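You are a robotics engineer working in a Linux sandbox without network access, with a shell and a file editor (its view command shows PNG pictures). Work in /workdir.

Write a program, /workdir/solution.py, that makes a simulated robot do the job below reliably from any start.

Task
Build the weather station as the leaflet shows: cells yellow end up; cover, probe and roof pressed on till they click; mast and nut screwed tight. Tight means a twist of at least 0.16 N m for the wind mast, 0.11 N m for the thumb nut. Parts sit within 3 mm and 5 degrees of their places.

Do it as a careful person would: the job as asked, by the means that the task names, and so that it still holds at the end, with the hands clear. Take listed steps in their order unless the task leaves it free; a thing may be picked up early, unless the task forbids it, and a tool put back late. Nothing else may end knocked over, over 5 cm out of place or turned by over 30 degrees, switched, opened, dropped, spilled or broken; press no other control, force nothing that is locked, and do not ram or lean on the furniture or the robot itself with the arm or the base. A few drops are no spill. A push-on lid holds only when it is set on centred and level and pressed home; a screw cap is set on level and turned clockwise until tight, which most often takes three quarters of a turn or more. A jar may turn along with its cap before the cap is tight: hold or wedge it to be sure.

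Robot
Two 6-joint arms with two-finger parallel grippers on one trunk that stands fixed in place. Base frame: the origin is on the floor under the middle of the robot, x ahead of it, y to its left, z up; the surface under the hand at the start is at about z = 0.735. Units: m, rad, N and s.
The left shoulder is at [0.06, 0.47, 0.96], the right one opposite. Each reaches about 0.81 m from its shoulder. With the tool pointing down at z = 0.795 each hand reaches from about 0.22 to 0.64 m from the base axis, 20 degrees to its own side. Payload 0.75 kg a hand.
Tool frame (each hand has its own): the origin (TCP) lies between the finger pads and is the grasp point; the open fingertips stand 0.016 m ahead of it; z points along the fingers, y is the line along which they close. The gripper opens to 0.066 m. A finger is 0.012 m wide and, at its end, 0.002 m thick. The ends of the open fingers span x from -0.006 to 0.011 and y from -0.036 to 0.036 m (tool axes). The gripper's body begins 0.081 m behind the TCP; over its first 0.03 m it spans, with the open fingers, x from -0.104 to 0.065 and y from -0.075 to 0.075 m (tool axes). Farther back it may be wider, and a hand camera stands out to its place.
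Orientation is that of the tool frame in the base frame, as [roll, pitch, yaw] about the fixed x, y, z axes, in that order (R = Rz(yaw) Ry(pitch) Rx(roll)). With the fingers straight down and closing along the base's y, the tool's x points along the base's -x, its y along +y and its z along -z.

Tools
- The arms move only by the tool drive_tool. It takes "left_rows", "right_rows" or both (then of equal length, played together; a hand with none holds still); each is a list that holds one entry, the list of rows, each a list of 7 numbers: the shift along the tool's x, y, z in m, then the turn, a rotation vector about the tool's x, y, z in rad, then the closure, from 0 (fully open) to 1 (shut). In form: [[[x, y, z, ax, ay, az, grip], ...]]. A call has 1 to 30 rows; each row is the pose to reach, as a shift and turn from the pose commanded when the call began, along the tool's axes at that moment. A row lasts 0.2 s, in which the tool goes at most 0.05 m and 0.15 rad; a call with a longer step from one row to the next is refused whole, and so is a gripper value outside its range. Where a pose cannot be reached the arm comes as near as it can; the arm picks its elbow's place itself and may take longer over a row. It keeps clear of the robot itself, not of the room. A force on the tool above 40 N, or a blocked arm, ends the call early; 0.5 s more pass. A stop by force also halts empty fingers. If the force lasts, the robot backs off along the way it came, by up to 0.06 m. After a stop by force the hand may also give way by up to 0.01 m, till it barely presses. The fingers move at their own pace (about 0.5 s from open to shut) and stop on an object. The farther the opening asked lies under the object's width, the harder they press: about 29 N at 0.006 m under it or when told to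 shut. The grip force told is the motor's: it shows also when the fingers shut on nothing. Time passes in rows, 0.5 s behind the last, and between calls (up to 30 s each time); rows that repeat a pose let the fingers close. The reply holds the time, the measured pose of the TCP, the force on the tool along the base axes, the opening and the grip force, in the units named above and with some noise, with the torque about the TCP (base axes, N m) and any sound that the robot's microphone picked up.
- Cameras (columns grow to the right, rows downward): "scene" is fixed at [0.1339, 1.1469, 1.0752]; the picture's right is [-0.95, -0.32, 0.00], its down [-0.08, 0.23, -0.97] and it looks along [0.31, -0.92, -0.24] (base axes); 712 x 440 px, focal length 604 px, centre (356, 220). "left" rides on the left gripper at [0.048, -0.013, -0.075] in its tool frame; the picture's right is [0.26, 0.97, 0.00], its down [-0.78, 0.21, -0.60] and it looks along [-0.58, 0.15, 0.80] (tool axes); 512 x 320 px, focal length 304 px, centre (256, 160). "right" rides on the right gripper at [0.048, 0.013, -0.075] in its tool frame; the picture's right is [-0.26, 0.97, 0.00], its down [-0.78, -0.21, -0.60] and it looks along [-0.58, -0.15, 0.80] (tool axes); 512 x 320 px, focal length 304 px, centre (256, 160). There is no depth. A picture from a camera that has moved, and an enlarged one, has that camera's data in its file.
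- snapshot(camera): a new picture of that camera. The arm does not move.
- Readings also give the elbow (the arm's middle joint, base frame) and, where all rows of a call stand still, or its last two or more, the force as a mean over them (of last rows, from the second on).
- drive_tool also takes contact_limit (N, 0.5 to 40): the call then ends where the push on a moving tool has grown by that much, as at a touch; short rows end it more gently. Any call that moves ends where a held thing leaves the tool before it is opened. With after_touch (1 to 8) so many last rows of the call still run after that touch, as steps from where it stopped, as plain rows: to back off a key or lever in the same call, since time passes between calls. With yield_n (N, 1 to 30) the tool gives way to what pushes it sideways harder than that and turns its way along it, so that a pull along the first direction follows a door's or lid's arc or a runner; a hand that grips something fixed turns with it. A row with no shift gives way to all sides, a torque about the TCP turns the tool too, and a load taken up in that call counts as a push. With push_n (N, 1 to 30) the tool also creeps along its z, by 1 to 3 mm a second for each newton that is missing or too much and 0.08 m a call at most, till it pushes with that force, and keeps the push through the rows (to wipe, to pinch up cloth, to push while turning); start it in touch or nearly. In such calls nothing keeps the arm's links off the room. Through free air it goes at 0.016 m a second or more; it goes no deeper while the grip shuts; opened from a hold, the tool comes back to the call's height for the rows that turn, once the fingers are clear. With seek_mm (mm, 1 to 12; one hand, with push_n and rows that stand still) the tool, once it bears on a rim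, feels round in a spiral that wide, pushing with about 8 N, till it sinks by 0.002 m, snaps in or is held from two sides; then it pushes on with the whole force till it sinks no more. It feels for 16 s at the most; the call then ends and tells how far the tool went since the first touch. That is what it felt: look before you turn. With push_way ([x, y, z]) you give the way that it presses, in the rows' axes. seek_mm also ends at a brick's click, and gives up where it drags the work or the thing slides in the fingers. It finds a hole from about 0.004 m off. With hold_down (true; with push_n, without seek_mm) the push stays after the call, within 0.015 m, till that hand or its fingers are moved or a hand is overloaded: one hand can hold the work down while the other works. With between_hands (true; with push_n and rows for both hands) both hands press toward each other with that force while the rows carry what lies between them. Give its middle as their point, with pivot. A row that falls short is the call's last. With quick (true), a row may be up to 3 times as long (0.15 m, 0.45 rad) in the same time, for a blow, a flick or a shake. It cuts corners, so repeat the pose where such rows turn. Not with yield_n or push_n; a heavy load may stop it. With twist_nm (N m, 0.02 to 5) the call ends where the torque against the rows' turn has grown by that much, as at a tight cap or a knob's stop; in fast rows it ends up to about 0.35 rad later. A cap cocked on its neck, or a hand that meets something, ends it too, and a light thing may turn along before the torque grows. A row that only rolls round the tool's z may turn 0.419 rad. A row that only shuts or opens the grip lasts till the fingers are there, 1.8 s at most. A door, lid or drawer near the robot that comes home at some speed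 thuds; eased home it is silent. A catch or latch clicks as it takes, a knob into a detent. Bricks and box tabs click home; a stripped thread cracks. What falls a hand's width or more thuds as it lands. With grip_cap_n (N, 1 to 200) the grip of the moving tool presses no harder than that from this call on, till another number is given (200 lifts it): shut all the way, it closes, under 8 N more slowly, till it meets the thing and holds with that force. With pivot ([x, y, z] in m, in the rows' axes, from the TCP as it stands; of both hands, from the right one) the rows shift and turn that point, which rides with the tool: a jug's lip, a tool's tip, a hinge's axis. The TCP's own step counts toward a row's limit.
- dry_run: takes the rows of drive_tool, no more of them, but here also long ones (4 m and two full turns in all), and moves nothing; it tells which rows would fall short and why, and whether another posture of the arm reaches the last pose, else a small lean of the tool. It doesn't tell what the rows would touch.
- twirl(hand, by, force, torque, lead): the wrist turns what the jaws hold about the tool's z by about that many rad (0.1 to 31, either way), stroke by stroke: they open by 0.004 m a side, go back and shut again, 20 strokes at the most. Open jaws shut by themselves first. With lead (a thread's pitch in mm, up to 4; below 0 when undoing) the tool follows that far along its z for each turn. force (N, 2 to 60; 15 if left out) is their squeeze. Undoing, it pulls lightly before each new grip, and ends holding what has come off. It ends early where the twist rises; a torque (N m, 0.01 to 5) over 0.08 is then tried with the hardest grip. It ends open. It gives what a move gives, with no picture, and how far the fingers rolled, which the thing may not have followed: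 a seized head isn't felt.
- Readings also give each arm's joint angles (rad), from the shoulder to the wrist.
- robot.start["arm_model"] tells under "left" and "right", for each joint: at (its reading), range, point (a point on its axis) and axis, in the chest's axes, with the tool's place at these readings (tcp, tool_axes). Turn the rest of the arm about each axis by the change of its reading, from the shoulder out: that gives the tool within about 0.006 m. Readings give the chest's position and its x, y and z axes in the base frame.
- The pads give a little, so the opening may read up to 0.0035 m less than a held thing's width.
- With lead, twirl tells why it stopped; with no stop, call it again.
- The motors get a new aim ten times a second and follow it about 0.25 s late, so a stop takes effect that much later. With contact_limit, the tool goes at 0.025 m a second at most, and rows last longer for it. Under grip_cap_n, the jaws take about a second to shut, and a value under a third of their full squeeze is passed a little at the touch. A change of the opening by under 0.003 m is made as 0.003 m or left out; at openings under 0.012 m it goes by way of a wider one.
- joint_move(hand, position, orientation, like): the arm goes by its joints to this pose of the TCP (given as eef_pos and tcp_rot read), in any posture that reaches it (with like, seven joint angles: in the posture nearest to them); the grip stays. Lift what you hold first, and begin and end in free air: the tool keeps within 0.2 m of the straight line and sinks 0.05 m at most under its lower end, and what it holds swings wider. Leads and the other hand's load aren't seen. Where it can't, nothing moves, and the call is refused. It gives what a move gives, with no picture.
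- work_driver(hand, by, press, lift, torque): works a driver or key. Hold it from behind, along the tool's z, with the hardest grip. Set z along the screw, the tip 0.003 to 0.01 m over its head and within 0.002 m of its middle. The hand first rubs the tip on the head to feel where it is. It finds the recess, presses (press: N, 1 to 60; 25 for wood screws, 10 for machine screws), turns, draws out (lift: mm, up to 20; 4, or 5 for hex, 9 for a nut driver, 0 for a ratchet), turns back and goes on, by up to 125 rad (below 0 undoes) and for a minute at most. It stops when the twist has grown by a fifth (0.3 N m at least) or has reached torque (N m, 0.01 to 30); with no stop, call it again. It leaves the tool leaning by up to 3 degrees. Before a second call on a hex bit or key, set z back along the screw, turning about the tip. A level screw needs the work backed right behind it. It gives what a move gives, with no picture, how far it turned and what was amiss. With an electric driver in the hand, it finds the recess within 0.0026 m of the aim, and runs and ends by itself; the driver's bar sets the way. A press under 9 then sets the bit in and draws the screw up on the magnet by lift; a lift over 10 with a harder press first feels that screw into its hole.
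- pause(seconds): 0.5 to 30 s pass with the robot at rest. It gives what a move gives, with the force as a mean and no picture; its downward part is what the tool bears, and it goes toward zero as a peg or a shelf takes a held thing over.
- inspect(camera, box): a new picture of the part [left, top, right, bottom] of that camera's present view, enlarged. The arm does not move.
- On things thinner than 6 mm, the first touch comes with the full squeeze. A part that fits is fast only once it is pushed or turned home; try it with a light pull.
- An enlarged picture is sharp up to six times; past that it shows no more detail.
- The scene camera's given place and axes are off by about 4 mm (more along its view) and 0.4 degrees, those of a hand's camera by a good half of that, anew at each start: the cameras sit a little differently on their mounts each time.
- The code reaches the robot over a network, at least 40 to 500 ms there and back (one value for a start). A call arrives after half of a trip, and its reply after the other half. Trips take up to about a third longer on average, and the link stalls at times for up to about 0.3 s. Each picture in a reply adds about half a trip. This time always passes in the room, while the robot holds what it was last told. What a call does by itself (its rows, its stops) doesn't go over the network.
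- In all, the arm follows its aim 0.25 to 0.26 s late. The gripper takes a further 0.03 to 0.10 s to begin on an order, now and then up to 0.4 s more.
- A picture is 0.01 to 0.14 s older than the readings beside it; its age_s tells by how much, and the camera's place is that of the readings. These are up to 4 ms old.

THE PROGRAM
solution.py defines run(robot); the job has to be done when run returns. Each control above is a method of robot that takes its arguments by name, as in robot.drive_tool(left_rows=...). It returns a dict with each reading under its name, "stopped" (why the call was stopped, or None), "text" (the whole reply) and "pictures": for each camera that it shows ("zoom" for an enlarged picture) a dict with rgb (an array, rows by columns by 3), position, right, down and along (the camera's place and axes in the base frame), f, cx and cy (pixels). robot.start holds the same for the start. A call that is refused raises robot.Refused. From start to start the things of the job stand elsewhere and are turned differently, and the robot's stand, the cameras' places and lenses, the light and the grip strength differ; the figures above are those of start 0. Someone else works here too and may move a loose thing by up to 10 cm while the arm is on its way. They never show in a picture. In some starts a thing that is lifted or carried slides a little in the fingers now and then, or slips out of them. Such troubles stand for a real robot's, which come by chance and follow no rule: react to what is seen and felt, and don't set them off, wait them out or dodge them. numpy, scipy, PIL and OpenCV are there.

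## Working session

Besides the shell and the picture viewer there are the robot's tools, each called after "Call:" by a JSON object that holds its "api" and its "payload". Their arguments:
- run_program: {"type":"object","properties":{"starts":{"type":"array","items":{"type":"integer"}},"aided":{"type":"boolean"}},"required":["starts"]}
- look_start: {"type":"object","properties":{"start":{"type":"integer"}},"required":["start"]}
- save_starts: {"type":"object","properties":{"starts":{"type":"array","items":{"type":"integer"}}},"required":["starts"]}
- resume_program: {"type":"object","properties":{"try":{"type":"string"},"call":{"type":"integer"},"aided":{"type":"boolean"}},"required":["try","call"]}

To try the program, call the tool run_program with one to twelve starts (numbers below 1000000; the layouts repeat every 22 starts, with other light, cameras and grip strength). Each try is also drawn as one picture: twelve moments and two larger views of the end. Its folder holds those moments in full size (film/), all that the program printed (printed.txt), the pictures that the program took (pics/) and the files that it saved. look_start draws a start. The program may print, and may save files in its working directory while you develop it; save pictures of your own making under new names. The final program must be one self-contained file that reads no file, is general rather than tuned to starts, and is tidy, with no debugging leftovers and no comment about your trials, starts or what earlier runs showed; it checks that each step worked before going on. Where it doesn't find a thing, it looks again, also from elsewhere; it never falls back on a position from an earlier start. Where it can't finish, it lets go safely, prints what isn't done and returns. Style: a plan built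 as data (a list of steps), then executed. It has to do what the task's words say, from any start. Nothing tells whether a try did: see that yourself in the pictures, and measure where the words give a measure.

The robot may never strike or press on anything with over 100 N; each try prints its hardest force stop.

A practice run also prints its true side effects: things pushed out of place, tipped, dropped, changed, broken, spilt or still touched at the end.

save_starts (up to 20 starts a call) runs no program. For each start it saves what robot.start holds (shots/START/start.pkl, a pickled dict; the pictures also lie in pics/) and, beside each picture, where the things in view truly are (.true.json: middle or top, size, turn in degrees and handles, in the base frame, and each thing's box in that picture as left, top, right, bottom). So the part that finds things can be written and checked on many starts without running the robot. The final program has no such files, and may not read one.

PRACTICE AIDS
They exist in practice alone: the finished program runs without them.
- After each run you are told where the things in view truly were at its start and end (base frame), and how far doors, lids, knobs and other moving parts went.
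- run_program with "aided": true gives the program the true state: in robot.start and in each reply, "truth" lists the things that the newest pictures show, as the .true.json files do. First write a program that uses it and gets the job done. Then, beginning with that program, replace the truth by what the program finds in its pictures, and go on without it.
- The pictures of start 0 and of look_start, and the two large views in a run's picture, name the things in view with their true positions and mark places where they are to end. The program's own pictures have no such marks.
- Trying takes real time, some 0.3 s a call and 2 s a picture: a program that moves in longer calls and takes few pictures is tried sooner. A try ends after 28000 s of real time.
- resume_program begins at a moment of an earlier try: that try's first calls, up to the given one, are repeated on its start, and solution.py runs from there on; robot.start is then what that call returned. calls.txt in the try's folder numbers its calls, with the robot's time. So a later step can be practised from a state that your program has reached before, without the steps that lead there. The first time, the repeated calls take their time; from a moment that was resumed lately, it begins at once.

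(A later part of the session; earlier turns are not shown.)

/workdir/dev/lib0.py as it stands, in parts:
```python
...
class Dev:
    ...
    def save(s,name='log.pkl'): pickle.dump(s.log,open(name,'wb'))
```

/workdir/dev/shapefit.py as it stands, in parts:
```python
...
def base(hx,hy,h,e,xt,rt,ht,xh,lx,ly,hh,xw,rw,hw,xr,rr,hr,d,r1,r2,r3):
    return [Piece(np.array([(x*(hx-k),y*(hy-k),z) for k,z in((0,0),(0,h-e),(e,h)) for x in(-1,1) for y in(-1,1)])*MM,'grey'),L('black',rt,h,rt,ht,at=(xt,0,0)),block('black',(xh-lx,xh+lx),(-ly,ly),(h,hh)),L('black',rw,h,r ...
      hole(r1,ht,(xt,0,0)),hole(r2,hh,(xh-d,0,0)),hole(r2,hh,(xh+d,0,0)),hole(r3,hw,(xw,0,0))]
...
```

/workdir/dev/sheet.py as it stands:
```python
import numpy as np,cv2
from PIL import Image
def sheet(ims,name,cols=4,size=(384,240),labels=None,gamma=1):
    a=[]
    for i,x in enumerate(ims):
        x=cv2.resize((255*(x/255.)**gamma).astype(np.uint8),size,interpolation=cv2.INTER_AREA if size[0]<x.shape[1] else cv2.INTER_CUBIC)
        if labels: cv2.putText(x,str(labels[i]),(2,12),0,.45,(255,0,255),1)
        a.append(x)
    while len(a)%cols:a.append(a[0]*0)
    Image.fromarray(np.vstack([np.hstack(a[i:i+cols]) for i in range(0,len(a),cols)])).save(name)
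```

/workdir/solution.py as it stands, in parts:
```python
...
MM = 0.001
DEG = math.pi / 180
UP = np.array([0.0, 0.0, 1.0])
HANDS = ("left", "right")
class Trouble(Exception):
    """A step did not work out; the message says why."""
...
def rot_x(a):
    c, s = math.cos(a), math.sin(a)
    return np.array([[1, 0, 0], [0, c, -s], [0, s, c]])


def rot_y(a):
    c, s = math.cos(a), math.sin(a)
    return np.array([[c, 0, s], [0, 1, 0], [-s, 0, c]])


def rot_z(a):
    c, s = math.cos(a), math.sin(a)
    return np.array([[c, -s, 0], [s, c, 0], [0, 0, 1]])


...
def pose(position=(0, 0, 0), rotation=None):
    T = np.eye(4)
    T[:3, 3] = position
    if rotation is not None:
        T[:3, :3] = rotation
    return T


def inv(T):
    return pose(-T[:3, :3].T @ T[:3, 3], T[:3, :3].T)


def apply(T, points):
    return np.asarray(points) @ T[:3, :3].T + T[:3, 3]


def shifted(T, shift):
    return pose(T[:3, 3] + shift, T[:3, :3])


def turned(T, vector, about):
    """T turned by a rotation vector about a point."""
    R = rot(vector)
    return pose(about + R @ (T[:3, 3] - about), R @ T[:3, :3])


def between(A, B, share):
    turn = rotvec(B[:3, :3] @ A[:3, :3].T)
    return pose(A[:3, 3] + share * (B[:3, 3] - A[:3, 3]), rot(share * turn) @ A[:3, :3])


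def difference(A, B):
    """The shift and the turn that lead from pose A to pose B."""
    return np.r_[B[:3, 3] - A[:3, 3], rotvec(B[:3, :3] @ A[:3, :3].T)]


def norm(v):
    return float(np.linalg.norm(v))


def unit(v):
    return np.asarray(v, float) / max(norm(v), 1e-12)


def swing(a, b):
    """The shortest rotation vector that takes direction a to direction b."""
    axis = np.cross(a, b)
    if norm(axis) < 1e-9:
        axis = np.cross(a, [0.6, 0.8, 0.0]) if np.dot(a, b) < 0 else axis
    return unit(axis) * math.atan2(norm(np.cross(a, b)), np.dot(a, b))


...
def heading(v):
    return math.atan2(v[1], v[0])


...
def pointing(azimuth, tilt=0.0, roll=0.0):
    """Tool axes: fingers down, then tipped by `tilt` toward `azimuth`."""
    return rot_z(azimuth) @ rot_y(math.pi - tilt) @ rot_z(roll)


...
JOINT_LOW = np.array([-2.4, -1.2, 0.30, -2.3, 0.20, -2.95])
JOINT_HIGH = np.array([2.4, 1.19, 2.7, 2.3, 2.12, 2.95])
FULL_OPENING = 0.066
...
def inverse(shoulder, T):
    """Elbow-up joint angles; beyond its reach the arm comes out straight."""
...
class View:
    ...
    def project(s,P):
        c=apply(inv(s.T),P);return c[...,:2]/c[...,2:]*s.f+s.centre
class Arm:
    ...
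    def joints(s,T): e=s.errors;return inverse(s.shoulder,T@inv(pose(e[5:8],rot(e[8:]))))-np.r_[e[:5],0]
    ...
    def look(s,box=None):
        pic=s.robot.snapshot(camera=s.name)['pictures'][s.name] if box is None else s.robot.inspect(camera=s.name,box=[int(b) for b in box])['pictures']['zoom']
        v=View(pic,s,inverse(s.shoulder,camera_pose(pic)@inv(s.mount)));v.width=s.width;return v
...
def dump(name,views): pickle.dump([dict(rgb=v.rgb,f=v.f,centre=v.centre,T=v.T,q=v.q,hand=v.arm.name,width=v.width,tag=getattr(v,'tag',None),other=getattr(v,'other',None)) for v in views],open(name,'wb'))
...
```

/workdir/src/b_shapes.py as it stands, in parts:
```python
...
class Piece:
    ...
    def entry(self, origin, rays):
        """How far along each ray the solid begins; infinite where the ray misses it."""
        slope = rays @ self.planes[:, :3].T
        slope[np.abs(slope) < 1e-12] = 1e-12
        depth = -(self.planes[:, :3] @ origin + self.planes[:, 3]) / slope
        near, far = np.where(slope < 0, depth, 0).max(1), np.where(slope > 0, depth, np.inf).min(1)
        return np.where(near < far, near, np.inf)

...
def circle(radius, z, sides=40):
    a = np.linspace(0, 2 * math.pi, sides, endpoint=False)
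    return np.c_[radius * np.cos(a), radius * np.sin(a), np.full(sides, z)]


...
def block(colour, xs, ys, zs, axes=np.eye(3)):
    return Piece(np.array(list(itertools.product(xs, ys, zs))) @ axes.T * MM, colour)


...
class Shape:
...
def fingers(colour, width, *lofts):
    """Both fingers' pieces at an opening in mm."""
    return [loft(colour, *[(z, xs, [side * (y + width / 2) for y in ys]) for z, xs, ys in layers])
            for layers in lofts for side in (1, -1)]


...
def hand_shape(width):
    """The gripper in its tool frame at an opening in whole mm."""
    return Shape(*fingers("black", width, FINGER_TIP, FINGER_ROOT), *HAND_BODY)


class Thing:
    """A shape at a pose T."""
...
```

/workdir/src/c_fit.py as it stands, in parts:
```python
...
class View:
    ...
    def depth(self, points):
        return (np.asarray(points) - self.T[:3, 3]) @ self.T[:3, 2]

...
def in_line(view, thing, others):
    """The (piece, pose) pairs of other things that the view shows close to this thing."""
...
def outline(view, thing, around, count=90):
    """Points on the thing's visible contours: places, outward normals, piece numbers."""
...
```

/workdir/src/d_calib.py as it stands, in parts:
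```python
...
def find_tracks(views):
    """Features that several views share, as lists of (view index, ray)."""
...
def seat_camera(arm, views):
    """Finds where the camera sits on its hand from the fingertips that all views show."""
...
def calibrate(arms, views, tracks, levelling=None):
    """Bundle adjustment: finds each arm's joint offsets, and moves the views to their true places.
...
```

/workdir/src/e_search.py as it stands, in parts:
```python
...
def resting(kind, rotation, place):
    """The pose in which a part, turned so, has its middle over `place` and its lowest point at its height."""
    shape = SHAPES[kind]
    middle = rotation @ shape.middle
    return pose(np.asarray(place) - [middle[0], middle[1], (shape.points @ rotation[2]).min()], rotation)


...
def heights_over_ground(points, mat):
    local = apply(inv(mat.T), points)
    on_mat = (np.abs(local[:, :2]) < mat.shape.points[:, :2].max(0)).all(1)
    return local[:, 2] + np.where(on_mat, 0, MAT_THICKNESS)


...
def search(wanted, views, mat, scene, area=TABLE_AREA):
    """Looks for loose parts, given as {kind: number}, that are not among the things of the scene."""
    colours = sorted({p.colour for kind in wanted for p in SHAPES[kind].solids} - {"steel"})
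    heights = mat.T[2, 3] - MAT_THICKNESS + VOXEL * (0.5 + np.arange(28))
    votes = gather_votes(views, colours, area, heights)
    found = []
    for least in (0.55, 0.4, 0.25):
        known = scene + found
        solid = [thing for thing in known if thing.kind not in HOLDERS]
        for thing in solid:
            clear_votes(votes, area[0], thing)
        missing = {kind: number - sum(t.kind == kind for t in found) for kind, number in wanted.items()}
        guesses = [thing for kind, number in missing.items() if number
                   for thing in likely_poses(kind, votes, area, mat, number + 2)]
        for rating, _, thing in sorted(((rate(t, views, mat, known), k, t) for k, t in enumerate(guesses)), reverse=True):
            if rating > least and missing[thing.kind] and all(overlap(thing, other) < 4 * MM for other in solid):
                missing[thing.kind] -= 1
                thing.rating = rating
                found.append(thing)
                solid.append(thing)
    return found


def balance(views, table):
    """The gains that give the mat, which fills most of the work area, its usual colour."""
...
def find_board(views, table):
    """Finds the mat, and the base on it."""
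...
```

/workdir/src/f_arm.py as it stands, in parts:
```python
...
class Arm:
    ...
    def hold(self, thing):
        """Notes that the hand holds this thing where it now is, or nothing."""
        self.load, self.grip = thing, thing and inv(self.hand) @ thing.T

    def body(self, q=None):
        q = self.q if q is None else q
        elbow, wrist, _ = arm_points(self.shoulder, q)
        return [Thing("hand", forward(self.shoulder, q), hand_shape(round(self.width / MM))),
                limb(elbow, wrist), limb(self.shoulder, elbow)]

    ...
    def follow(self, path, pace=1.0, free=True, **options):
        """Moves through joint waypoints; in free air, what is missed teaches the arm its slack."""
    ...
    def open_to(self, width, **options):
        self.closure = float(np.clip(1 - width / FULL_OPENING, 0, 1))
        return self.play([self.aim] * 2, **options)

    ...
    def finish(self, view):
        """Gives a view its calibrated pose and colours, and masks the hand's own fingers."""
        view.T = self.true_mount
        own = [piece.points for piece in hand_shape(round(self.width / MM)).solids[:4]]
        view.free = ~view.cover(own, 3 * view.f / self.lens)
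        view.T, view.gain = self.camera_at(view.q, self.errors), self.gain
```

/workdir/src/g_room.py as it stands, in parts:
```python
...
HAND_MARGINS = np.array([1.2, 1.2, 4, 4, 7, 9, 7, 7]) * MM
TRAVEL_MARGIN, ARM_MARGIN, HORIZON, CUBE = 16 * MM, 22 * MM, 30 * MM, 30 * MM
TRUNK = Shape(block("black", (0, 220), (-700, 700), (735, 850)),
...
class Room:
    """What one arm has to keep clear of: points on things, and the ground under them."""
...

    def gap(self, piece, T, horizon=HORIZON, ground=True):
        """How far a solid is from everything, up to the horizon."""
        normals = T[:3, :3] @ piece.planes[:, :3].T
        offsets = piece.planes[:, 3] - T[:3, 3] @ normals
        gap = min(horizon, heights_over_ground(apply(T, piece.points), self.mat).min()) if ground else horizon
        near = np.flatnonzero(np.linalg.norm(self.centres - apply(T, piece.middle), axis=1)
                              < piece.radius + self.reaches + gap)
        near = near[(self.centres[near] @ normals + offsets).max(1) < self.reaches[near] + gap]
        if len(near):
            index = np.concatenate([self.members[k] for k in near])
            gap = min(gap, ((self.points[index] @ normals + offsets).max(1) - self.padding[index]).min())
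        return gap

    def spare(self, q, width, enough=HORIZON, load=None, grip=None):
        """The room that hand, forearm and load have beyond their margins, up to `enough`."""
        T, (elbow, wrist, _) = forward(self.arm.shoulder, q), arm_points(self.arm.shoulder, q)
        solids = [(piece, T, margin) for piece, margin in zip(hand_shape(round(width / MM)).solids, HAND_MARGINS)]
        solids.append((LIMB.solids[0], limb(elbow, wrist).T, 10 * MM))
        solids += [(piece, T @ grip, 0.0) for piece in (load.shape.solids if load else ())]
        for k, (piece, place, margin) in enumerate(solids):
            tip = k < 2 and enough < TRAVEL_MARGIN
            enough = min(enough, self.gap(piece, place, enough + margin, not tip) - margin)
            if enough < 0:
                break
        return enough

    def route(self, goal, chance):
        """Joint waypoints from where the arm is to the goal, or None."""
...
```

```bash
cd /workdir && python3 - <<'E'
s=open('src/g_room.py').read()
s=s.replace('''    def spare(self, q, width, enough=HORIZON, load=None, grip=None):
        """The room that hand, forearm and load have beyond their margins, up to `enough`."""
''','''    def spare(self, q, width, enough, load=None, grip=None, low=False):
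        """The room that hand, forearm and load have beyond their margins, up to `enough`.

        With `low`, the fingertips may come down to the ground.
        """
''').replace('''            tip = k < 2 and enough < TRAVEL_MARGIN
            enough = min(enough, self.gap(piece, place, enough + margin, not tip) - margin)
''','''            enough = min(enough, self.gap(piece, place, enough + margin, k > 1 or not low) - margin)
''').replace("def gap(self, piece, T, horizon=HORIZON, ground=True)","def gap(self, piece, T, horizon, ground=True)").replace("TRAVEL_MARGIN, ARM_MARGIN, HORIZON, CUBE = 16 * MM, 22 * MM, 30 * MM, 30 * MM","TRAVEL_MARGIN, ARM_MARGIN, CUBE = 16 * MM, 22 * MM, 30 * MM")
open('src/g_room.py','w').write(s)
E
cat > src/h_grasp.py <<'E'


# ------------------------------------------------------------ choosing grasps

PAD = np.array([3.5, 0, 9]) * MM        # the point between the pads that is set on a part's axis
TIP_HEIGHT, BACK_OFF, LIFT, JAW_PLAY, REGRASP_COST = 2 * MM, 45 * MM, 28 * MM, 12 * MM, 3.0
# For each part: the jaws' span and the height of the fingers' lowest corner on it (mm),
# and, if it is not round there, the azimuth from which the hand comes.
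GRIPS = {
    "cell": [(14, 36, None)], "cover": [(27.4, 36, 0), (46.6, 36, 90)], "probe": [(13.6, 34, None)],
    "louvre": [(52, 2, None)], "roof": [(52, 2, None)], "tube": [(34, 42, None)], "funnel": [(52, 21, None)],
    "mast": [(18, 80, None)], "rotor": [(21.6, 19, None)], "ring": [(22, 2, None)], "vane": [(22, 11, None)],
    "nut": [(26, 2.5, None)],
}


@dataclass(frozen=True)
class Style:
    """A way to hold a part, whatever its turn about its own axis."""
    span: float
    low: float
    azimuth: float
    tilt: float
    roll: float

    @property
    def opening(self):
        return min(self.span + JAW_PLAY, FULL_OPENING)

    def grip(self, azimuth):
        """The hand's pose in the part's frame."""
        height = self.low + (5.3 * abs(math.sin(self.tilt)) + 6 * abs(math.cos(self.tilt))) * MM
        return pose((0, 0, height), pointing(azimuth, self.tilt, self.roll)) @ pose(-PAD)

    def azimuths(self, T):
        """Where the hand may come from, so that its jaws close about level."""
        if self.azimuth is not None:
            azimuths = self.azimuth * DEG + np.array([0, math.pi])
        else:
            azimuths = heading(T[2, :2]) + np.arange(0, 360, 10) * DEG
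        return azimuths[np.abs(T[2, 1] * np.cos(azimuths) - T[2, 0] * np.sin(azimuths)) < 0.3]


@functools.cache
def styles(kind):
    return [Style(span * MM, low * MM, azimuth, tilt * DEG, roll) for span, low, azimuth in GRIPS[kind]
            for tilt in (0, 10, 20, 28, 35, 40, 45, 50, 55, 62, 70, 80, 90, 105, 120, 135, 150, 165)
            for roll in (0, math.pi)]


def strain(q):
    """A cost that grows toward the joints' limits and the singular postures."""
    room = np.minimum(q - JOINT_LOW, JOINT_HIGH - q)
    return float([1.5, 1.5, 4, 1.5, 3, 1.5] @ np.exp(-room / [0.1, 0.1, 0.17, 0.1, 0.13, 0.1]))


def backed(T, distance=BACK_OFF):
    return shifted(T, -distance * T[:3, 2])


def off_ground(T, width, mat):
    """The hand's pose, raised if need be to keep the fingertips off the ground; None if too far."""
    tips = np.vstack([piece.points for w in (width, width - JAW_PLAY) for piece in hand_shape(round(w / MM)).solids[:2]])
    need = TIP_HEIGHT - heights_over_ground(apply(T, tips), mat).min()
    return shifted(T, UP * max(need, 0)) if need < 5 * MM else None


class Site:
    """A pose at which a part is taken or set down, with the best hold there for each arm and style.

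    `rise` is the way straight up from there, `sweep` the turn that a screw needs before it is let go.
    """

    def __init__(self, thing, rooms, rise=LIFT, sweep=0.0, spins=False):
        self.thing, self.rooms, self.rise, self.sweep, self.spins = thing, rooms, rise, sweep, spins

    def stations(self, hand):
        """The poses that the hand passes at this site."""
        last = turned(hand, -self.sweep * self.thing.T[:3, 2], self.thing.T[:3, 3])
        return [hand, shifted(hand, UP * self.rise), backed(last), backed(last, BACK_OFF / 2),
                shifted(hand, UP * self.rise / 2)] + ([last, between(hand, last, 0.5)] if self.sweep else [])

    def fits(self, hand, style):
        """Whether the fingers can reach the part and close on it without meeting the rest of it."""
        for back, width, margin in ((0, style.span + 4 * MM, 0.2 * MM), (0, style.opening, 2 * MM),
                                    (0.01, style.opening, 2 * MM), (0.025, style.opening, 2 * MM)):
            points = apply(inv(backed(hand, back)) @ self.thing.T, self.thing.shape.skin)
            if hand_shape(round(width / MM)).distance(points).min() < margin:
                return False
        return True

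    def best(self, arm, style, hands):
        """The cheapest of these poses of the hand that is within reach and clear, as (cost, pose)."""
        room, rated, best = self.rooms[arm], [], (math.inf, None)
        for hand in hands:
            hand = off_ground(hand, style.opening, room.mat) if hand[2, 2] < 0 and arm.joints(hand) is not None else None
            path = [] if hand is None else [arm.joints(T) for T in self.stations(hand)]
            if path and all(q is not None for q in path) and np.ptp(path, axis=0).max() < 1 + 2 * self.sweep:
                slant = 0.6 * (hand[2, 2] + 1) / 0.3 + (hand[2, 1] / 0.2) ** 2 + 0.3 * bool(style.roll)
                rated.append((slant + (strain(path[0]) + max(map(strain, path))) / 2, len(rated), hand, path))
        for cost, _, hand, path in sorted(rated):
            spare = 10 * MM
            for q in path if cost < best[0] else ():
                spare = room.spare(q, style.opening, spare, low=True) if spare > 0 else spare
            cost += 2.5 * (1 - spare / (10 * MM)) ** 2
            if spare > 0 and cost < best[0] and (self.spins or self.fits(hand, style)):
                best = cost, hand
        return best

    @functools.cached_property
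    def holds(self):
        found = {(arm, style): self.best(arm, style, [self.thing.T @ style.grip(a) for a in style.azimuths(self.thing.T)])
                 for arm in self.rooms for style in styles(self.thing.kind)}
        return {key: hold for key, hold in found.items() if hold[1] is not None}


def cheapest(start, goal):
    """The best way to carry a part from one site to another: (cost, arm, style)."""
    ways = [(start.holds[key][0] + goal.holds[key][0], *key) for key in start.holds if key in goal.holds]
    return min(ways, key=lambda way: way[0], default=(math.inf, None, None))


def first_leg(start, goal, stages):
    """Where to carry a part next, on its cheapest way to the goal: (arm, style, site)."""
    best, following = cheapest(start, goal), goal
    if best[0] > REGRASP_COST + 2:
        stages = stages()
        rest = {site: cheapest(site, goal)[0] + REGRASP_COST for site in stages}
        for _ in range(3):
            for site in stages:
                way = cheapest(start, site)
                if way[0] + rest[site] < best[0]:
                    best, following = (way[0] + rest[site], *way[1:]), site
            if best[0] < math.inf:
                break
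            rest = {site: min(cheapest(site, s)[0] + rest[s] for s in stages) + REGRASP_COST for site in stages}
    if best[0] == math.inf:
        raise Trouble(f"no hand can bring the {start.thing.kind} to its place")
    return best[1], best[2], following
E
cat > src/i_bench.py <<'E'


# --------------------------------------------------------- knowing the bench

# Poses of a hand for the survey: x, y to its own side, z, azimuth, tilt, roll.
SURVEY = [(.25, .48, 1.05, 15, -18, 0), (.34, .42, 1.07, 60, -8, 0), (.37, .52, 1.07, 0, 0, 0),
          (.50, .44, 1.05, 65, 0, 0), (.50, .52, 1.05, 0, 5, 0), (.55, .58, 1.02, 0, 0, 85),
          (.55, .42, 1.03, 0, 15, 45), (.44, .36, 1.07, -30, 15, 0), (.38, .46, 1.03, -90, 0, 0),
          (.25, .30, 1.05, 10, -20, 0), (.25, .06, 1.04, 0, -16, 0), (.36, .20, 1.08, 0, 0, -45),
          (.48, .22, 1.05, -25, 10, 0), (.54, .24, 1.01, -60, 25, -30), (.50, .12, 1.03, -10, 28, 0),
          (.44, .10, 1.08, 20, 20, 30), (.36, .06, 1.05, 0, 0, 0), (.42, .00, 1.02, -45, 25, -45),
          (.40, .22, 1.00, -80, 20, -50), (.50, .34, 1.00, 0, 0, 100)]
PARKED = (.25, .45, 1.08, 0, 0, 0)
TABLE_HEIGHT = 0.735
# Neighbourhoods in which a part may be set down to be taken anew.
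STAGING = [(0.36, 0.0), (0.40, 0.20), (0.40, -0.20), (0.42, 0.42), (0.42, -0.42)]


def posture(arm, x, y, z, azimuth, tilt, roll):
    R = pointing(arm.side * azimuth * DEG, tilt * DEG, arm.side * roll * DEG)
    return inverse(arm.shoulder, pose((x, arm.side * y, z), R))


class Bench:
    """The two arms, and what is known of the things before them."""

    def __init__(self, robot):
        self.arms = [Arm(robot, name) for name in HANDS]
        self.chance = np.random.default_rng(0)
        self.mat = self.base = None
        self.fixtures, self.loose, self.built = [], [], []

    def other(self, arm):
        return self.arms[arm is self.arms[0]]

    def things(self, *without):
        return [thing for thing in [self.base] + self.fixtures + self.built + self.loose if thing not in without]

    def scene(self, viewer):
        """All that may show in a picture of this arm's camera, but for its own fingers."""
        return self.things() + self.other(viewer).body()

    def room(self, arm, *without, alone=False):
        return Room(arm, self.mat, self.things(arm.load, *without), None if alone else self.other(arm))

    # Moving about

    def go(self, arm, q):
        """Takes an arm round all obstacles to these joint angles."""
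        path = self.room(arm).route(q, self.chance)
        if path is None and self.park(self.other(arm)):
            path = self.room(arm).route(q, self.chance)
        if path is None:
            raise Trouble(f"the {arm.name} arm finds no free way")
        arm.follow([via for via in path for _ in range(2)][:-1], 0.7 if arm.load else 1.0)

    def park(self, arm):
        """Takes an empty hand out of the way; tells whether it had to move."""
        q = posture(arm, *PARKED)
        if arm.load or np.abs(arm.q - q).max() < 0.1:
            return False
        path = self.room(arm).route(q, self.chance)
        if path:
            arm.follow([via for via in path for _ in range(2)][:-1])
        return bool(path)

    # Looking

    def survey(self):
        """Each hand in turn takes pictures of its half of the table."""
        views = []
        for arm in self.arms:
            self.other(arm).follow([posture(self.other(arm), *PARKED)])
            for place in SURVEY:
                arm.follow([posture(arm, *place)] * 2)
                views.append(arm.look())
        self.arms[-1].follow([posture(self.arms[-1], *PARKED)])
        return views

    def take_stock(self, wanted):
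        """Calibrates the arms, and finds the board and the parts."""
        views = self.survey()
        for arm in self.arms:
            own = [view for view in views if view.arm is arm]
            seat_camera(arm, own)
            arm.gain[:] = balance(own, TABLE_HEIGHT)
            for view in own:
                arm.finish(view)
        tracks = find_tracks(views)
        calibrate(self.arms, views, tracks)
        mat, _ = find_board(views, TABLE_HEIGHT)
        levelling = turned(np.eye(4), swing(mat.T[:3, 2], UP), mat.T[:3, 3])
        calibrate(self.arms, views, tracks, shifted(levelling, UP * (TABLE_HEIGHT + MAT_THICKNESS - mat.T[2, 3])))
        self.mat, self.base = find_board(views, TABLE_HEIGHT)
        self.fixtures = [Thing(kind, self.mat.T) for kind in HOLDERS + ["leaflet"]]
        self.loose = search(wanted, views, self.mat, self.things())

    def viewpoints(self, arm, ball, points, elevation, taken):
        """Joint angles from which the camera sees these points, the best first.

        The best are near, at about this elevation, and look across the lines of sight already taken.
        """
        target, scene = Thing("ball", pose(ball[0]), Shape(block("black", *[(-ball[1] / MM, ball[1] / MM)] * 3))), self.scene(arm)
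        unmount, nearest, rated = inv(arm.true_mount), 0.165 + ball[1], []
        for azimuth, rise in itertools.product(np.arange(0, 360, 15) * DEG, np.array([16, 26, 37, 50, 64, 80]) * DEG):
            axes = rot_z(azimuth) @ rot_y(math.pi / 2 + rise) @ rot_z(-math.pi / 2)
            reachable = [(distance, q) for distance in nearest + np.array([0, 0.05, 0.11, 0.18]) for roll in (0, -0.6, 0.6)
                         for q in [arm.joints(pose(ball[0] - distance * axes[:, 2], axes @ rot_z(roll)) @ unmount)]
                         if q is not None]
            if reachable:
                eye = View(np.zeros((1, 1, 3)), 1, (0, 0), pose(ball[0] - (nearest + 0.05) * axes[:, 2], axes))
                open_view = np.ones(len(points), bool)
                for piece, T in in_line(eye, target, scene):
                    origin, local = apply(inv(T), eye.T[:3, 3]), apply(inv(T), points)
                    open_view &= (piece.entry(origin, local - origin) > 0.98) | (piece.distance(local) < MM)
                across = min([norm(np.cross(axes[:2, 2].tolist() + [0], unit(sight * [1, 1, 0]))) / math.cos(rise)
                              for sight in taken], default=1)
                worth = 3 * open_view.mean() + 2.5 * min(across, 0.9) - ((rise - elevation) / 0.5) ** 2
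                rated += [(worth - 4 * distance - 0.4 * strain(q) - 0.12 * np.abs(q - arm.q).max(), q)
                          for distance, q in reachable]
        return [q for _, q in sorted(rated, key=lambda item: -item[0])]

    def go_to_see(self, arm, ball, points, elevation, taken=()):
        """Takes the camera to the best free viewpoint; returns the line of sight from there."""
        room = self.room(arm)
        free = (q for q in self.viewpoints(arm, ball, points, elevation, taken)
                if room.spare(q, FULL_OPENING, 20 * MM) >= 20 * MM)
        for q in itertools.islice(free, 4):
            path = room.route(q, self.chance)
            if path:
                arm.follow([via for via in path for _ in range(2)])
                return ball[0] - (arm.hand @ arm.true_mount)[:3, 3]
        raise Trouble(f"the {arm.name} camera finds no place to look from")

    def views_of(self, arm, ball, points, elevation, count=2):
        """Enlarged pictures of a ball (middle, radius) from different sides."""
        if arm.width < FULL_OPENING - 4 * MM:
            arm.open_to(FULL_OPENING)
        sights, views = [], []
        for _ in range(count):
            sights.append(self.go_to_see(arm, ball, points, elevation, sights))
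            views.append(arm.look(*ball))
        return views

    # Places to set things down

    def stages(self, thing, rooms):
        """Sites on free ground at which this part would rest."""
        others = [t for t in self.things(thing) if t.kind != "leaflet"]
        tree = cKDTree(np.vstack([apply(t.T, t.shape.skin)[:, :2] for t in others]))
        grid = np.array(list(itertools.product(np.arange(0.30, 0.56, 0.01), np.arange(-0.55, 0.56, 0.01))))
        local = apply(inv(self.mat.T), np.c_[grid, np.zeros(len(grid))])
        inside = (self.mat.shape.points[:, :2].max(0) - np.abs(local[:, :2])).min(1)
        free = tree.query(grid)[0] - thing.shape.radius
        usable = (free > 12 * MM) & (np.abs(inside) > min(thing.shape.radius, 45 * MM) + 10 * MM)
        sites = []
        for zone in STAGING:
            worth = np.where(usable, np.minimum(free, 0.07) - 0.25 * np.linalg.norm(grid - zone, axis=1), -1)
            k = np.argmax(worth)
            place = np.r_[grid[k], self.mat.T[2, 3] - (MAT_THICKNESS if inside[k] < 0 else 0)]
            for about_x, about_y, steps in STAGE_RESTS[thing.kind] if usable[k] else ():
                for yaw in np.arange(steps) * 2 * math.pi / steps:
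                    R = rot_z(yaw) @ rot_y(about_y * DEG) @ rot_x(about_x * DEG)
                    sites.append(Site(thing.at(resting(thing.kind, R, place)), rooms, spins=True))
        return sites


STAGE_RESTS = {kind: [(0, 0, 1)] for kind in GRIPS} | {
    "cell": [(0, 0, 1), (0, 90, 12)], "cover": [(0, 0, 9), (90, 0, 12), (0, 90, 12)], "probe": [(0, 90, 12)],
    "tube": [(0, 0, 1), (0, 90, 12)], "funnel": [(0, 0, 1), (0, 59, 12)], "mast": [(0, 94, 12)],
    "nut": [(0, 0, 1), (0, 90, 12)]}
E
sed -i 's/for least in (0.55, 0.4, 0.25)/for least in (0.55, 0.38, 0.18)/; /print(np.round(signs,1))/d' src/e_search.py
cat > dev/harness.py <<'E'


# ==== dev harness
import pickle,base64,time,sys,zlib,traceback
from PIL import Image
np.set_printoptions(suppress=True,precision=2,linewidth=200)
WANT=dict(cell=2,cover=1,probe=1,louvre=4,roof=1,tube=1,funnel=1,mast=1,rotor=1,ring=1,vane=1,nut=1)
class Proxy:
    def __init__(s,robot,n=0): s._r=robot;s.n=n;s.start=robot.start;s.Refused=robot.Refused;s.log=open('log.txt','w',buffering=1)
    def __getattr__(s,name):
        f=getattr(s._r,name)
        def call(**k):
            s.n+=1;r=f(**k)
            if name not in('snapshot','inspect'):
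                extra=[l for l in r['text'].split('\n') if not l.startswith(('clock','left_','right_','chest','left joints','right joints'))]
                o={a:b for a,b in k.items() if not a.endswith('_rows')}
                if extra or r.get('stopped'): say(f'  [{s.n}] {o}',r.get('stopped'),' | '.join(extra)[:400])
            return r
        return call
PX=None
def say(*a):
    t=' '.join(f'{x:.2f}' if isinstance(x,float) else str(x) for x in a)
    if PX: PX.log.write(t+'\n')
    else: print(t)
def mm(v): return np.round(np.asarray(v)*1e3,1)
def d6(A,B): d=difference(A,B);return f'{mm(d[:3])}mm {np.round(d[3:]/DEG,1)}deg'
def state(b):
    ths=[b.mat,b.base]+b.fixtures+b.built+b.loose
    ix=lambda t:None if t is None else ths.index(t)
    return dict(things=[(t.kind,t.T,{k:v for k,v in t.__dict__.items() if k not in('kind','T','shape')}) for t in ths],fix=[ix(t) for t in b.fixtures],built=[ix(t) for t in b.built],loose=[ix(t) for t in b.loose],
      arms=[{k:(ix(v) if k=='load' else v) for k,v in a.__dict__.items() if k!='robot'} for a in b.arms],n=PX.n if PX else 0)
def restore(s,robot,cls=None):
    cls=cls or globals().get('Builder',Bench);b=cls.__new__(cls);ths=[Thing(k,T) for k,T,_ in s['things']]
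    for t,(_,_,e) in zip(ths,s['things']): t.__dict__.update(e)
    b.mat,b.base=ths[:2];b.fixtures,b.built,b.loose=[[ths[i] for i in s[k]] for k in('fix','built','loose')];b.chance=np.random.default_rng(0);b.arms=[]
    for d in s['arms']:
        a=Arm.__new__(Arm);a.__dict__.update(d);a.robot=robot;a.load=None if d['load'] is None else ths[d['load']];b.arms.append(a)
    return b
def checkpoint(b,tag=''):
    pickle.dump(state(b),open(f'ck{PX.n}.pkl','wb'));say(f'== checkpoint {PX.n} {tag} t={time.time()-T0:.0f}')
T0=time.time()
def overlay(v,ths,scene,g=.65):
    im=(255*(np.clip(v.rgb*v.gain,0,255)/255.)**g).astype(np.uint8)
    for th in ths:
        if v.depth(th.middle)<.03:continue
        P,N,I=outline(v,th,in_line(v,th,scene),70 if th.kind!='base' else 300)
        for u in v.project(P): cv2.circle(im,(int(u[0]*16-8),int(u[1]*16-8)),14,(0,255,0) if th is ths[0] else (255,0,255),-1,shift=4)
    return im
def keep(tag,views,ths,scene):
    ims=[cv2.resize(overlay(v,ths,scene),(640,400),interpolation=cv2.INTER_AREA) for v in views]
    Image.fromarray(np.hstack(ims)).save(f'o{PX.n:04d}_{tag}.jpg',quality=88)
    pickle.dump(([(cv2.imencode('.png',v.rgb)[1],v.f,v.centre,v.T,np.packbits(v.free),v.gain) for v in views],[(t.kind,t.T,t.shape if t.kind=='hand' and 0 else (round(t.shape.solids[0].points[:,1].min()*2e3) if t.kind=='hand' else None)) for t in ths+[t for t in scene if t not in ths]],len(ths)),open(f'o{PX.n:04d}_{tag}.pkl','wb'))
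def begin(robot):
    global PX
    if CK:
        s=pickle.loads(zlib.decompress(base64.b64decode(CK)));PX=Proxy(robot,s['n']);return restore(s,PX)
    PX=Proxy(robot);b=globals().get('Builder',Bench)(PX);b.take_stock(WANT);say('found',len(b.loose),[(t.kind,round(t.rating,2)) for t in b.loose if t.rating<.5]);checkpoint(b,'stock');return b
E
cat > dev/build.py <<'E'
# usage: build.py tail.py [checkpoint.pkl]   |  build.py final
import sys,glob,base64,zlib
s=''.join(open(f).read() for f in sorted(glob.glob('src/*.py')))
if sys.argv[1]!='final':
    ck=base64.b64encode(zlib.compress(open(sys.argv[2],'rb').read())).decode() if len(sys.argv)>2 else ''
    s+=open('dev/harness.py').read()+f'CK={ck!r}\n'+open(sys.argv[1]).read()
compile(s,'solution.py','exec');open('solution.py','w').write(s);print(len(s.splitlines()),'lines')
E
cat > dev/t_stock.py <<'E'
def run(robot):
    b=begin(robot);print('found',len(b.loose))
E
python3 dev/build.py dev/t_stock.py
```

```text
1597 lines
```

Call:
{"api": "run_program", "payload": {"starts": [1,3]}}

```text
start 1: the program ran to its end; ended at 130 s after 83 calls; force stops 0; side effects: none; picture: runs/013_start1/film.png
truly, at the start (base frame, m): penlight cell middle [0.395, 0.259, 0.769], turned 74.0 degrees; penlight cell middle [0.569, 0.558, 0.76], turned 159.0 degrees; shield louvre middle [0.416, 0.045, 0.75], turned 174.0 degrees; shield louvre middle [0.345, 0.44, 0.741], turned -166.0 degrees; shield louvre middle [0.645, 0.201, 0.75], turned -153.0 degrees; shield louvre middle [0.521, 0.35, 0.75], turned 7.0 degrees; rain tube middle [0.412, 0.208, 0.779], turned -162.0 degrees; rain funnel middle [0.404, -0.12, 0.76], turned -62.0 degrees; cup rotor middle [0.62, -0.267, 0.759], turned 93.0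 degrees; spacer ring middle [0.571, -0.082, 0.748], turned 6.0 degrees; wind vane middle [0.567, -0.175, 0.764], turned -178.0 degrees; cell cover middle [0.65, 0.488, 0.758], turned 38.0 degrees; temperature probe middle [0.63, 0.315, 0.786], turned -90.0 degrees; shield roof middle [0.509, 0.484, 0.753], turned 59.0 degrees; wind mast middle [0.54, -0.125, 0.834], turned -90.0 degrees; thumb nut middle [0.404, -0.361, 0.743], turned -176.0 degrees
truly, at the end (base frame, m): penlight cell middle [0.395, 0.259, 0.769], turned 74.0 degrees; penlight cell middle [0.569, 0.558, 0.76], turned 159.0 degrees; shield louvre middle [0.416, 0.045, 0.75], turned 174.0 degrees; shield louvre middle [0.345, 0.44, 0.741], turned -166.0 degrees; shield louvre middle [0.645, 0.201, 0.75], turned -153.0 degrees; shield louvre middle [0.521, 0.35, 0.75], turned 7.0 degrees; rain tube middle [0.412, 0.208, 0.779], turned -162.0 degrees; rain funnel middle [0.404, -0.12, 0.76], turned -62.0 degrees; cup rotor middle [0.62, -0.267, 0.759], turned 93.0 degrees; spacer ring middle [0.571, -0.082, 0.748], turned 6.0 degrees; wind vane middle [0.567, -0.175, 0.764], turned -178.0 degrees; cell cover middle [0.65, 0.488, 0.758], turned 38.0 degrees; temperature probe middle [0.63, 0.315, 0.786], turned -90.0 degrees; shield roof middle [0.509, 0.484, 0.753], turned 59.0 degrees; wind mast middle [0.54, -0.125, 0.834], turned -90.0 degrees; thumb nut middle [0.404, -0.361, 0.743], turned -176.0 degrees
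found 16

start 3: the program ran to its end; ended at 154 s after 83 calls; force stops 0; side effects: none; picture: runs/013_start3/film.png
truly, at the start (base frame, m): penlight cell middle [0.518, 0.328, 0.769], turned -157.0 degrees; penlight cell middle [0.474, 0.366, 0.769], turned -62.0 degrees; shield louvre middle [0.447, 0.087, 0.75], turned -163.0 degrees; shield louvre middle [0.418, 0.461, 0.75], turned 91.0 degrees; shield louvre middle [0.601, 0.455, 0.75], turned 52.0 degrees; shield louvre middle [0.446, 0.201, 0.75], turned 16.0 degrees; rain tube middle [0.479, -0.199, 0.779], turned 137.0 degrees; rain funnel middle [0.494, -0.323, 0.76], turned -20.0 degrees; cup rotor middle [0.691, -0.322, 0.759], turned 17.0 degrees; spacer ring middle [0.588, -0.214, 0.748], turned 78.0 degrees; wind vane middle [0.645, -0.126, 0.764], turned -90.0 degrees; cell cover middle [0.692, 0.418, 0.758], turned -114.0 degrees; temperature probe middle [0.63, 0.265, 0.786], turned -90.0 degrees; shield roof middle [0.492, 0.474, 0.753], turned -70.0 degrees; wind mast middle [0.54, -0.175, 0.834], turned -90.0 degrees; thumb nut middle [0.509, -0.417, 0.743], turned -78.0 degrees
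truly, at the end (base frame, m): penlight cell middle [0.518, 0.328, 0.769], turned -157.0 degrees; penlight cell middle [0.474, 0.366, 0.769], turned -62.0 degrees; shield louvre middle [0.447, 0.087, 0.75], turned -163.0 degrees; shield louvre middle [0.418, 0.461, 0.75], turned 91.0 degrees; shield louvre middle [0.601, 0.455, 0.75], turned 52.0 degrees; shield louvre middle [0.446, 0.201, 0.75], turned 16.0 degrees; rain tube middle [0.479, -0.199, 0.779], turned 137.0 degrees; rain funnel middle [0.494, -0.323, 0.76], turned -20.0 degrees; cup rotor middle [0.691, -0.322, 0.759], turned 17.0 degrees; spacer ring middle [0.588, -0.214, 0.748], turned 78.0 degrees; wind vane middle [0.645, -0.126, 0.764], turned -90.0 degrees; cell cover middle [0.692, 0.418, 0.758], turned -114.0 degrees; temperature probe middle [0.63, 0.265, 0.786], turned -90.0 degrees; shield roof middle [0.492, 0.474, 0.753], turned -70.0 degrees; wind mast middle [0.54, -0.175, 0.834], turned -90.0 degrees; thumb nut middle [0.509, -0.417, 0.743], turned -78.0 degrees
found 16
```

```bash
cd /workdir && cat > src/j_plan.py <<'E'


# ------------------------------------------------------------------ the plan

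@dataclass(frozen=True)
class Step:
    """A part goes on or into its host, down a guide of `travel` mm to `place` (mm, in the host's frame)."""
    part: str
    host: str
    place: tuple
    travel: float
    finish: str = "set"
    torque: float = 0.0


PLAN = [
    Step("cell", "base", (HOLDER - CELL_STEP, 0, 28), 32),
    Step("cell", "base", (HOLDER + CELL_STEP, 0, 28), 32),
    Step("cover", "base", (HOLDER, 0, 26), 50, "click"),
    Step("probe", "base", (TEMP, 0, 37.5), 6, "click"),
    Step("louvre", "probe", (0, 0, 0), 72),
    Step("louvre", "probe", (0, 0, 13), 59),
    Step("louvre", "probe", (0, 0, 26), 46),
    Step("louvre", "probe", (0, 0, 39), 33),
    Step("roof", "probe", (0, 0, 55), 17, "click"),
    Step("tube", "base", (RAIN, 0, 26), 17.5),
    Step("funnel", "tube", (0, 0, 61.5), 8.5),
    Step("mast", "base", (WIND, 0, 27.5), 10, "screw", 0.16),
    Step("rotor", "mast", (0, 0, 97.5), 72.5),
    Step("ring", "mast", (0, 0, 127.5), 42.5),
    Step("vane", "mast", (0, 0, 135.5), 34.5),
    Step("nut", "mast", (0, 0, 160), 10, "screw", 0.11),
]
HOVER, FIRST_TURN = 12 * MM, 45 * DEG
E
cat > dev/lib.py <<'E'
import sys,glob,pickle,time;sys.path.insert(0,'dev')
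from sheet import *
for f in sorted(glob.glob('src/*.py')):exec(compile(open(f).read(),f,'exec'))
exec(compile(open('dev/harness.py').read(),'harness','exec'))
def draw(v,ths,scene=None,g=.6): return overlay(v,ths,scene or ths,g)
def kind_of(t): return t['name'].split()[-1]
def load(p): return restore(pickle.load(open(p,'rb')),None)
def layout(st):
    b=load('runs/013_start1/ck83.pkl')
    if st in(1,3): return load(f'runs/013_start{st}/ck83.pkl')
    V,m,bs,tr=pickle.load(open(f'dev/v{st}.pkl','rb'));b.mat.T=m;b.base.T=bs
    for f in b.fixtures:f.T=m
    b.loose=[Thing(k,T) for k,T in pickle.load(open(f'dev/f{st}.pkl','rb'))];return b
def kept(p):
    vs,ts,n=pickle.load(open(p,'rb'));V=[]
    for png,f,c,T,free,g in vs:
        v=View(cv2.imdecode(png,1),f,c,T);v.free=np.unpackbits(free)[:v.free.size].reshape(v.free.shape)>0;v.gain=g;V.append(v)
    S=[Thing(k,T,hand_shape(abs(w)) if k=='hand' else LIMB if k=='limb' else None) for k,T,w in ts];return V,S[:n],S
class A:pass
E
sed -i "s/(t.kind,t.T,t.shape if t.kind=='hand' and 0 else (round(t.shape.solids\[0\].points\[:,1\].min()\*2e3) if t.kind=='hand' else None))/(t.kind,t.T,round(t.shape.solids[0].points[:,1].min()*2e3) if t.kind=='hand' else None)/" dev/harness.py
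cat > dev/plan.py <<'E'
exec(open('dev/lib.py').read())
for st in map(int,sys.argv[1:]):
    b=layout(st);out=[];t0=time.time()
    for step in PLAN:
        host=[t for t in [b.base]+b.built if t.kind==step.host][0];S=host.T@pose(np.array(step.place)*MM)
        th=min((t for t in b.loose if t.kind==step.part),key=lambda t:norm(t.middle-S[:3,3]));txt=step.part
        for leg in range(4):
            rooms={a:b.room(a,th,alone=True) for a in b.arms}
            start=Site(th,rooms);goal=Site(th.at(S),rooms,step.travel*MM+HOVER,FIRST_TURN*(step.finish=='screw'),True)
            try: arm,style,site=first_leg(start,goal,lambda:b.stages(th,rooms))
            except Trouble: txt+=f' FAIL({len(start.holds)},{len(goal.holds)})';break
            txt+=f" {arm.name[0]}{style.tilt/DEG:.0f}{'r'*bool(style.roll)}({start.holds[arm,style][0]:.1f}+{site.holds[arm,style][0]:.1f})"
            if site is goal:break
            g=inv(th.T)@start.holds[arm,style][1];th.T=site.holds[arm,style][1]@inv(g) if step.part in('rotor','vane') else site.thing.T;txt+='>'
        th.T=S;b.loose.remove(th);b.built.append(th);out.append(txt)
    print(st,f'{time.time()-t0:.0f}s',' | '.join(out),flush=True)
E
export OMP_NUM_THREADS=1 OPENBLAS_NUM_THREADS=1; (python3 dev/plan.py 0 1 2 3 7 > /tmp/a.txt 2>&1 & python3 dev/plan.py 11 14 16 18 > /tmp/b.txt 2>&1; wait); cat /tmp/a.txt /tmp/b.txt
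```

```text
0 27s cell l28(0.6+2.0) | cell l0(0.0+1.8) | cover l70(1.9+1.8) | probe l10(0.1+0.1) | louvre l10(0.1+0.1) | louvre l10(1.2+0.7) | louvre l10(0.1+0.7) | louvre l20r(1.6+1.2) | roof l0(0.0+0.2) | tube l20(0.2+0.5) | funnel r40(0.5+0.8) | mast l45(1.7+0.9) | rotor r62(1.4+2.2) | ring r62(2.0+2.7) | vane FAIL(0,30) | nut l20(0.5+0.6)
1 48s cell l10(0.1+1.8) | cell l10(0.1+1.9) | cover l105(0.6+0.3)> l55(1.0+1.1) | probe l10(0.2+0.1) | louvre l20(1.1+0.2) | louvre l10(0.1+0.7) | louvre l10(0.1+0.7) | louvre l10(0.4+0.7) | roof l10(0.1+0.3) | tube l35(0.4+0.7) | funnel r28(0.3+0.5) | mast r45(0.6+3.2) | rotor r50(0.8+1.2) | ring r28(0.7+0.3)> l28(0.3+1.0) | vane r50(0.8+1.2) | nut r50(1.1+1.7)
2 22s cell l20(0.3+1.9) | cell l10(0.0+1.8) | cover l80(1.4+2.9) | probe l10(0.1+0.1) | louvre l0(0.0+0.1) | louvre l10(0.1+0.8) | louvre l0(0.0+0.8) | louvre l10(0.2+0.7) | roof l20(1.5+0.4) | tube l28(0.3+0.6) | funnel r28(0.2+0.6) | mast r45(0.6+3.5) | rotor r50(0.7+1.2) | ring r50(0.3+1.8) | vane r50(0.8+1.3) | nut r55(0.9+1.7)
3 43s cell l20(0.1+1.9) | cell l28(0.2+2.0) | cover l120(1.6+0.3)> l55(0.4+1.1) | probe l20(0.2+0.2) | louvre l10(0.1+0.1) | louvre l10(0.1+0.8) | louvre l10(0.1+0.8) | louvre l0(0.2+1.0) | roof l10(0.1+0.3) | tube r20(0.1+0.3) | funnel r20(0.2+0.3) | mast r35(0.4+0.8) | rotor r40(0.7+0.7) | ring r40(0.8+1.4) | vane r40(1.2+0.9) | nut r40(0.5+1.2)
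7 22s cell l20(0.1+1.9) | cell l20(0.2+2.0) | cover l45(0.4+0.8) | probe l10(0.2+0.1) | louvre l10(0.1+0.1) | louvre l10(0.1+0.8) | louvre l10(0.1+0.7) | louvre l20r(0.8+1.2) | roof l10(0.4+0.3) | tube r20(0.1+0.3) | funnel r20(0.1+0.4) | mast r35(0.4+0.8) | rotor r40(0.7+0.7) | ring r40(0.5+1.4) | vane r40(1.2+0.9) | nut r40(0.6+1.2)
11 36s cell l28(0.4+2.1) | cell l35(0.4+2.6) | cover FAIL(0,28) | probe l28(0.5+0.3) | louvre l20(0.2+0.3) | louvre l20(0.1+0.9) | louvre l20(0.1+0.9) | louvre l20(0.2+0.9) | roof l20(0.4+0.5) | tube r28(0.3+0.7) | funnel r35(0.2+0.5) | mast r45(0.6+2.4) | rotor r50(0.9+1.2) | ring r45(0.7+2.0) | vane r50(1.6+1.2) | nut r50(0.8+1.7)
14 48s cell l35(0.4+2.4) | cell l90(0.1+0.0)> r55(0.9+2.6) | cover FAIL(0,43) | probe l28(0.5+0.4) | louvre l28(1.1+0.4) | louvre l20(0.2+1.1) | louvre l20(0.2+1.1) | louvre l20(0.2+1.1) | roof l20(0.1+0.6) | tube r10(0.0+0.1) | funnel r10(0.1+0.1) | mast r20(0.1+0.3) | rotor r28(0.3+0.3) | ring r28(0.1+1.0) | vane r28(0.6+0.5) | nut r28(0.8+0.7)
16 35s cell l35(0.4+2.3) | cell l40(0.5+2.9) | cover l135(2.3+0.8)> l50(0.6+1.3) | probe l28(0.6+0.4) | louvre l20(0.3+0.4) | louvre l20(0.9+1.2) | louvre l20(0.2+1.2) | louvre l20(0.2+1.2) | roof l20(0.3+0.7) | tube r35(1.0+0.5) | funnel r28(0.3+0.4) | mast r40(0.5+0.9) | rotor r40(1.1+0.8) | ring r40(0.7+1.5) | vane r40(2.3+1.0) | nut r45(1.0+1.1)
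18 29s cell l20(0.1+2.0) | cell l90(1.1+0.0)> l55(0.4+2.6) | cover l80(0.7+3.9) | probe l20(0.2+0.2) | louvre l10(0.1+0.1) | louvre l10(0.1+0.8) | louvre l10(0.1+0.8) | louvre l20(0.7+0.9) | roof l10(1.0+0.3) | tube r80(0.4+1.9) | funnel r20(0.2+0.3) | mast r35(0.4+0.8) | rotor r40(0.7+0.7) | ring r40(0.6+1.4) | vane r40(1.2+0.9) | nut r40(0.5+1.2)
```

```bash
cd /workdir && cat > dev/why.py <<'E'
exec(open('dev/lib.py').read())
b=layout(int(sys.argv[1]));kind=sys.argv[2]
for step in PLAN:
    host=[t for t in [b.base]+b.built if t.kind==step.host][0];S=host.T@pose(np.array(step.place)*MM)
    th=min((t for t in b.loose if t.kind==step.part),key=lambda t:norm(t.middle-S[:3,3]))
    if step.part==kind:break
    th.T=S;b.loose.remove(th);b.built.append(th)
print(th.T)
site=Site(th,{a:b.room(a,th,alone=True) for a in b.arms})
for a in b.arms:
  for s in styles(kind):
    for az in s.azimuths(th.T):
        h=th.T@s.grip(az)
        if h[2,2]>0 or a.joints(h) is None:continue
        qs=[a.joints(T) for T in site.stations(h)];r=site.rooms[a]
        g=[r.gap(p,h,.03) for p in hand_shape(round(s.opening/MM)).solids]
        if min(g[2:])>0:print(a.name,round(s.tilt/DEG),s.roll>0,round(heading(h[:2,2])/DEG),[q is not None for q in qs],mm(g),site.fits(h,s),'%.1f'%strain(qs[0]))
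E
python3 dev/why.py 0 vane | head -40
```

```text
[[-0.01 -1.   -0.03  0.64]
 [ 1.   -0.01 -0.   -0.02]
 [ 0.   -0.03  1.    0.74]
 [ 0.    0.    0.    1.  ]]
```

```bash
cd /workdir && sed -i 's/if min(g\[2:\])>0:print/if min(g[2:])>-.012 and s.roll==0:print/' dev/why.py && python3 dev/why.py 0 vane | head -30; python3 - <<'E'
exec(open('dev/lib.py').read())
b=layout(0);print([(t.kind,mm(t.T[:3,3])) for t in b.loose if t.kind in('vane','mast','nut')],b.mat.T,b.arms[1].errors)
E
```

```text
[[-0.01 -1.   -0.03  0.64]
 [ 1.   -0.01 -0.   -0.02]
 [ 0.   -0.03  1.    0.74]
 [ 0.    0.    0.    1.  ]]
right 55 False 29 [True, True, False, False, True] [ 8.8  8.4  9.7 30.   8.  29.8 30.  -3. ] True 4.4
right 62 False 49 [True, True, True, True, True] [10.8 10.2 15.2 23.2 23.2 19.6 30.  -8.8] False 3.9
[('vane', array([644. , -19. , 744.9])), ('mast', array([538.8, -74.5, 750. ])), ('nut', array([394.3, -60.9, 744.3]))] [[ 0.    1.    0.    0.54]
 [-1.    0.   -0.    0.15]
 [-0.   -0.    1.    0.74]
 [ 0.    0.    0.    1.  ]] [ 0.    0.   -0.01 -0.01  0.01  0.06  0.    0.    0.   -0.   -0.    0.  ]
```

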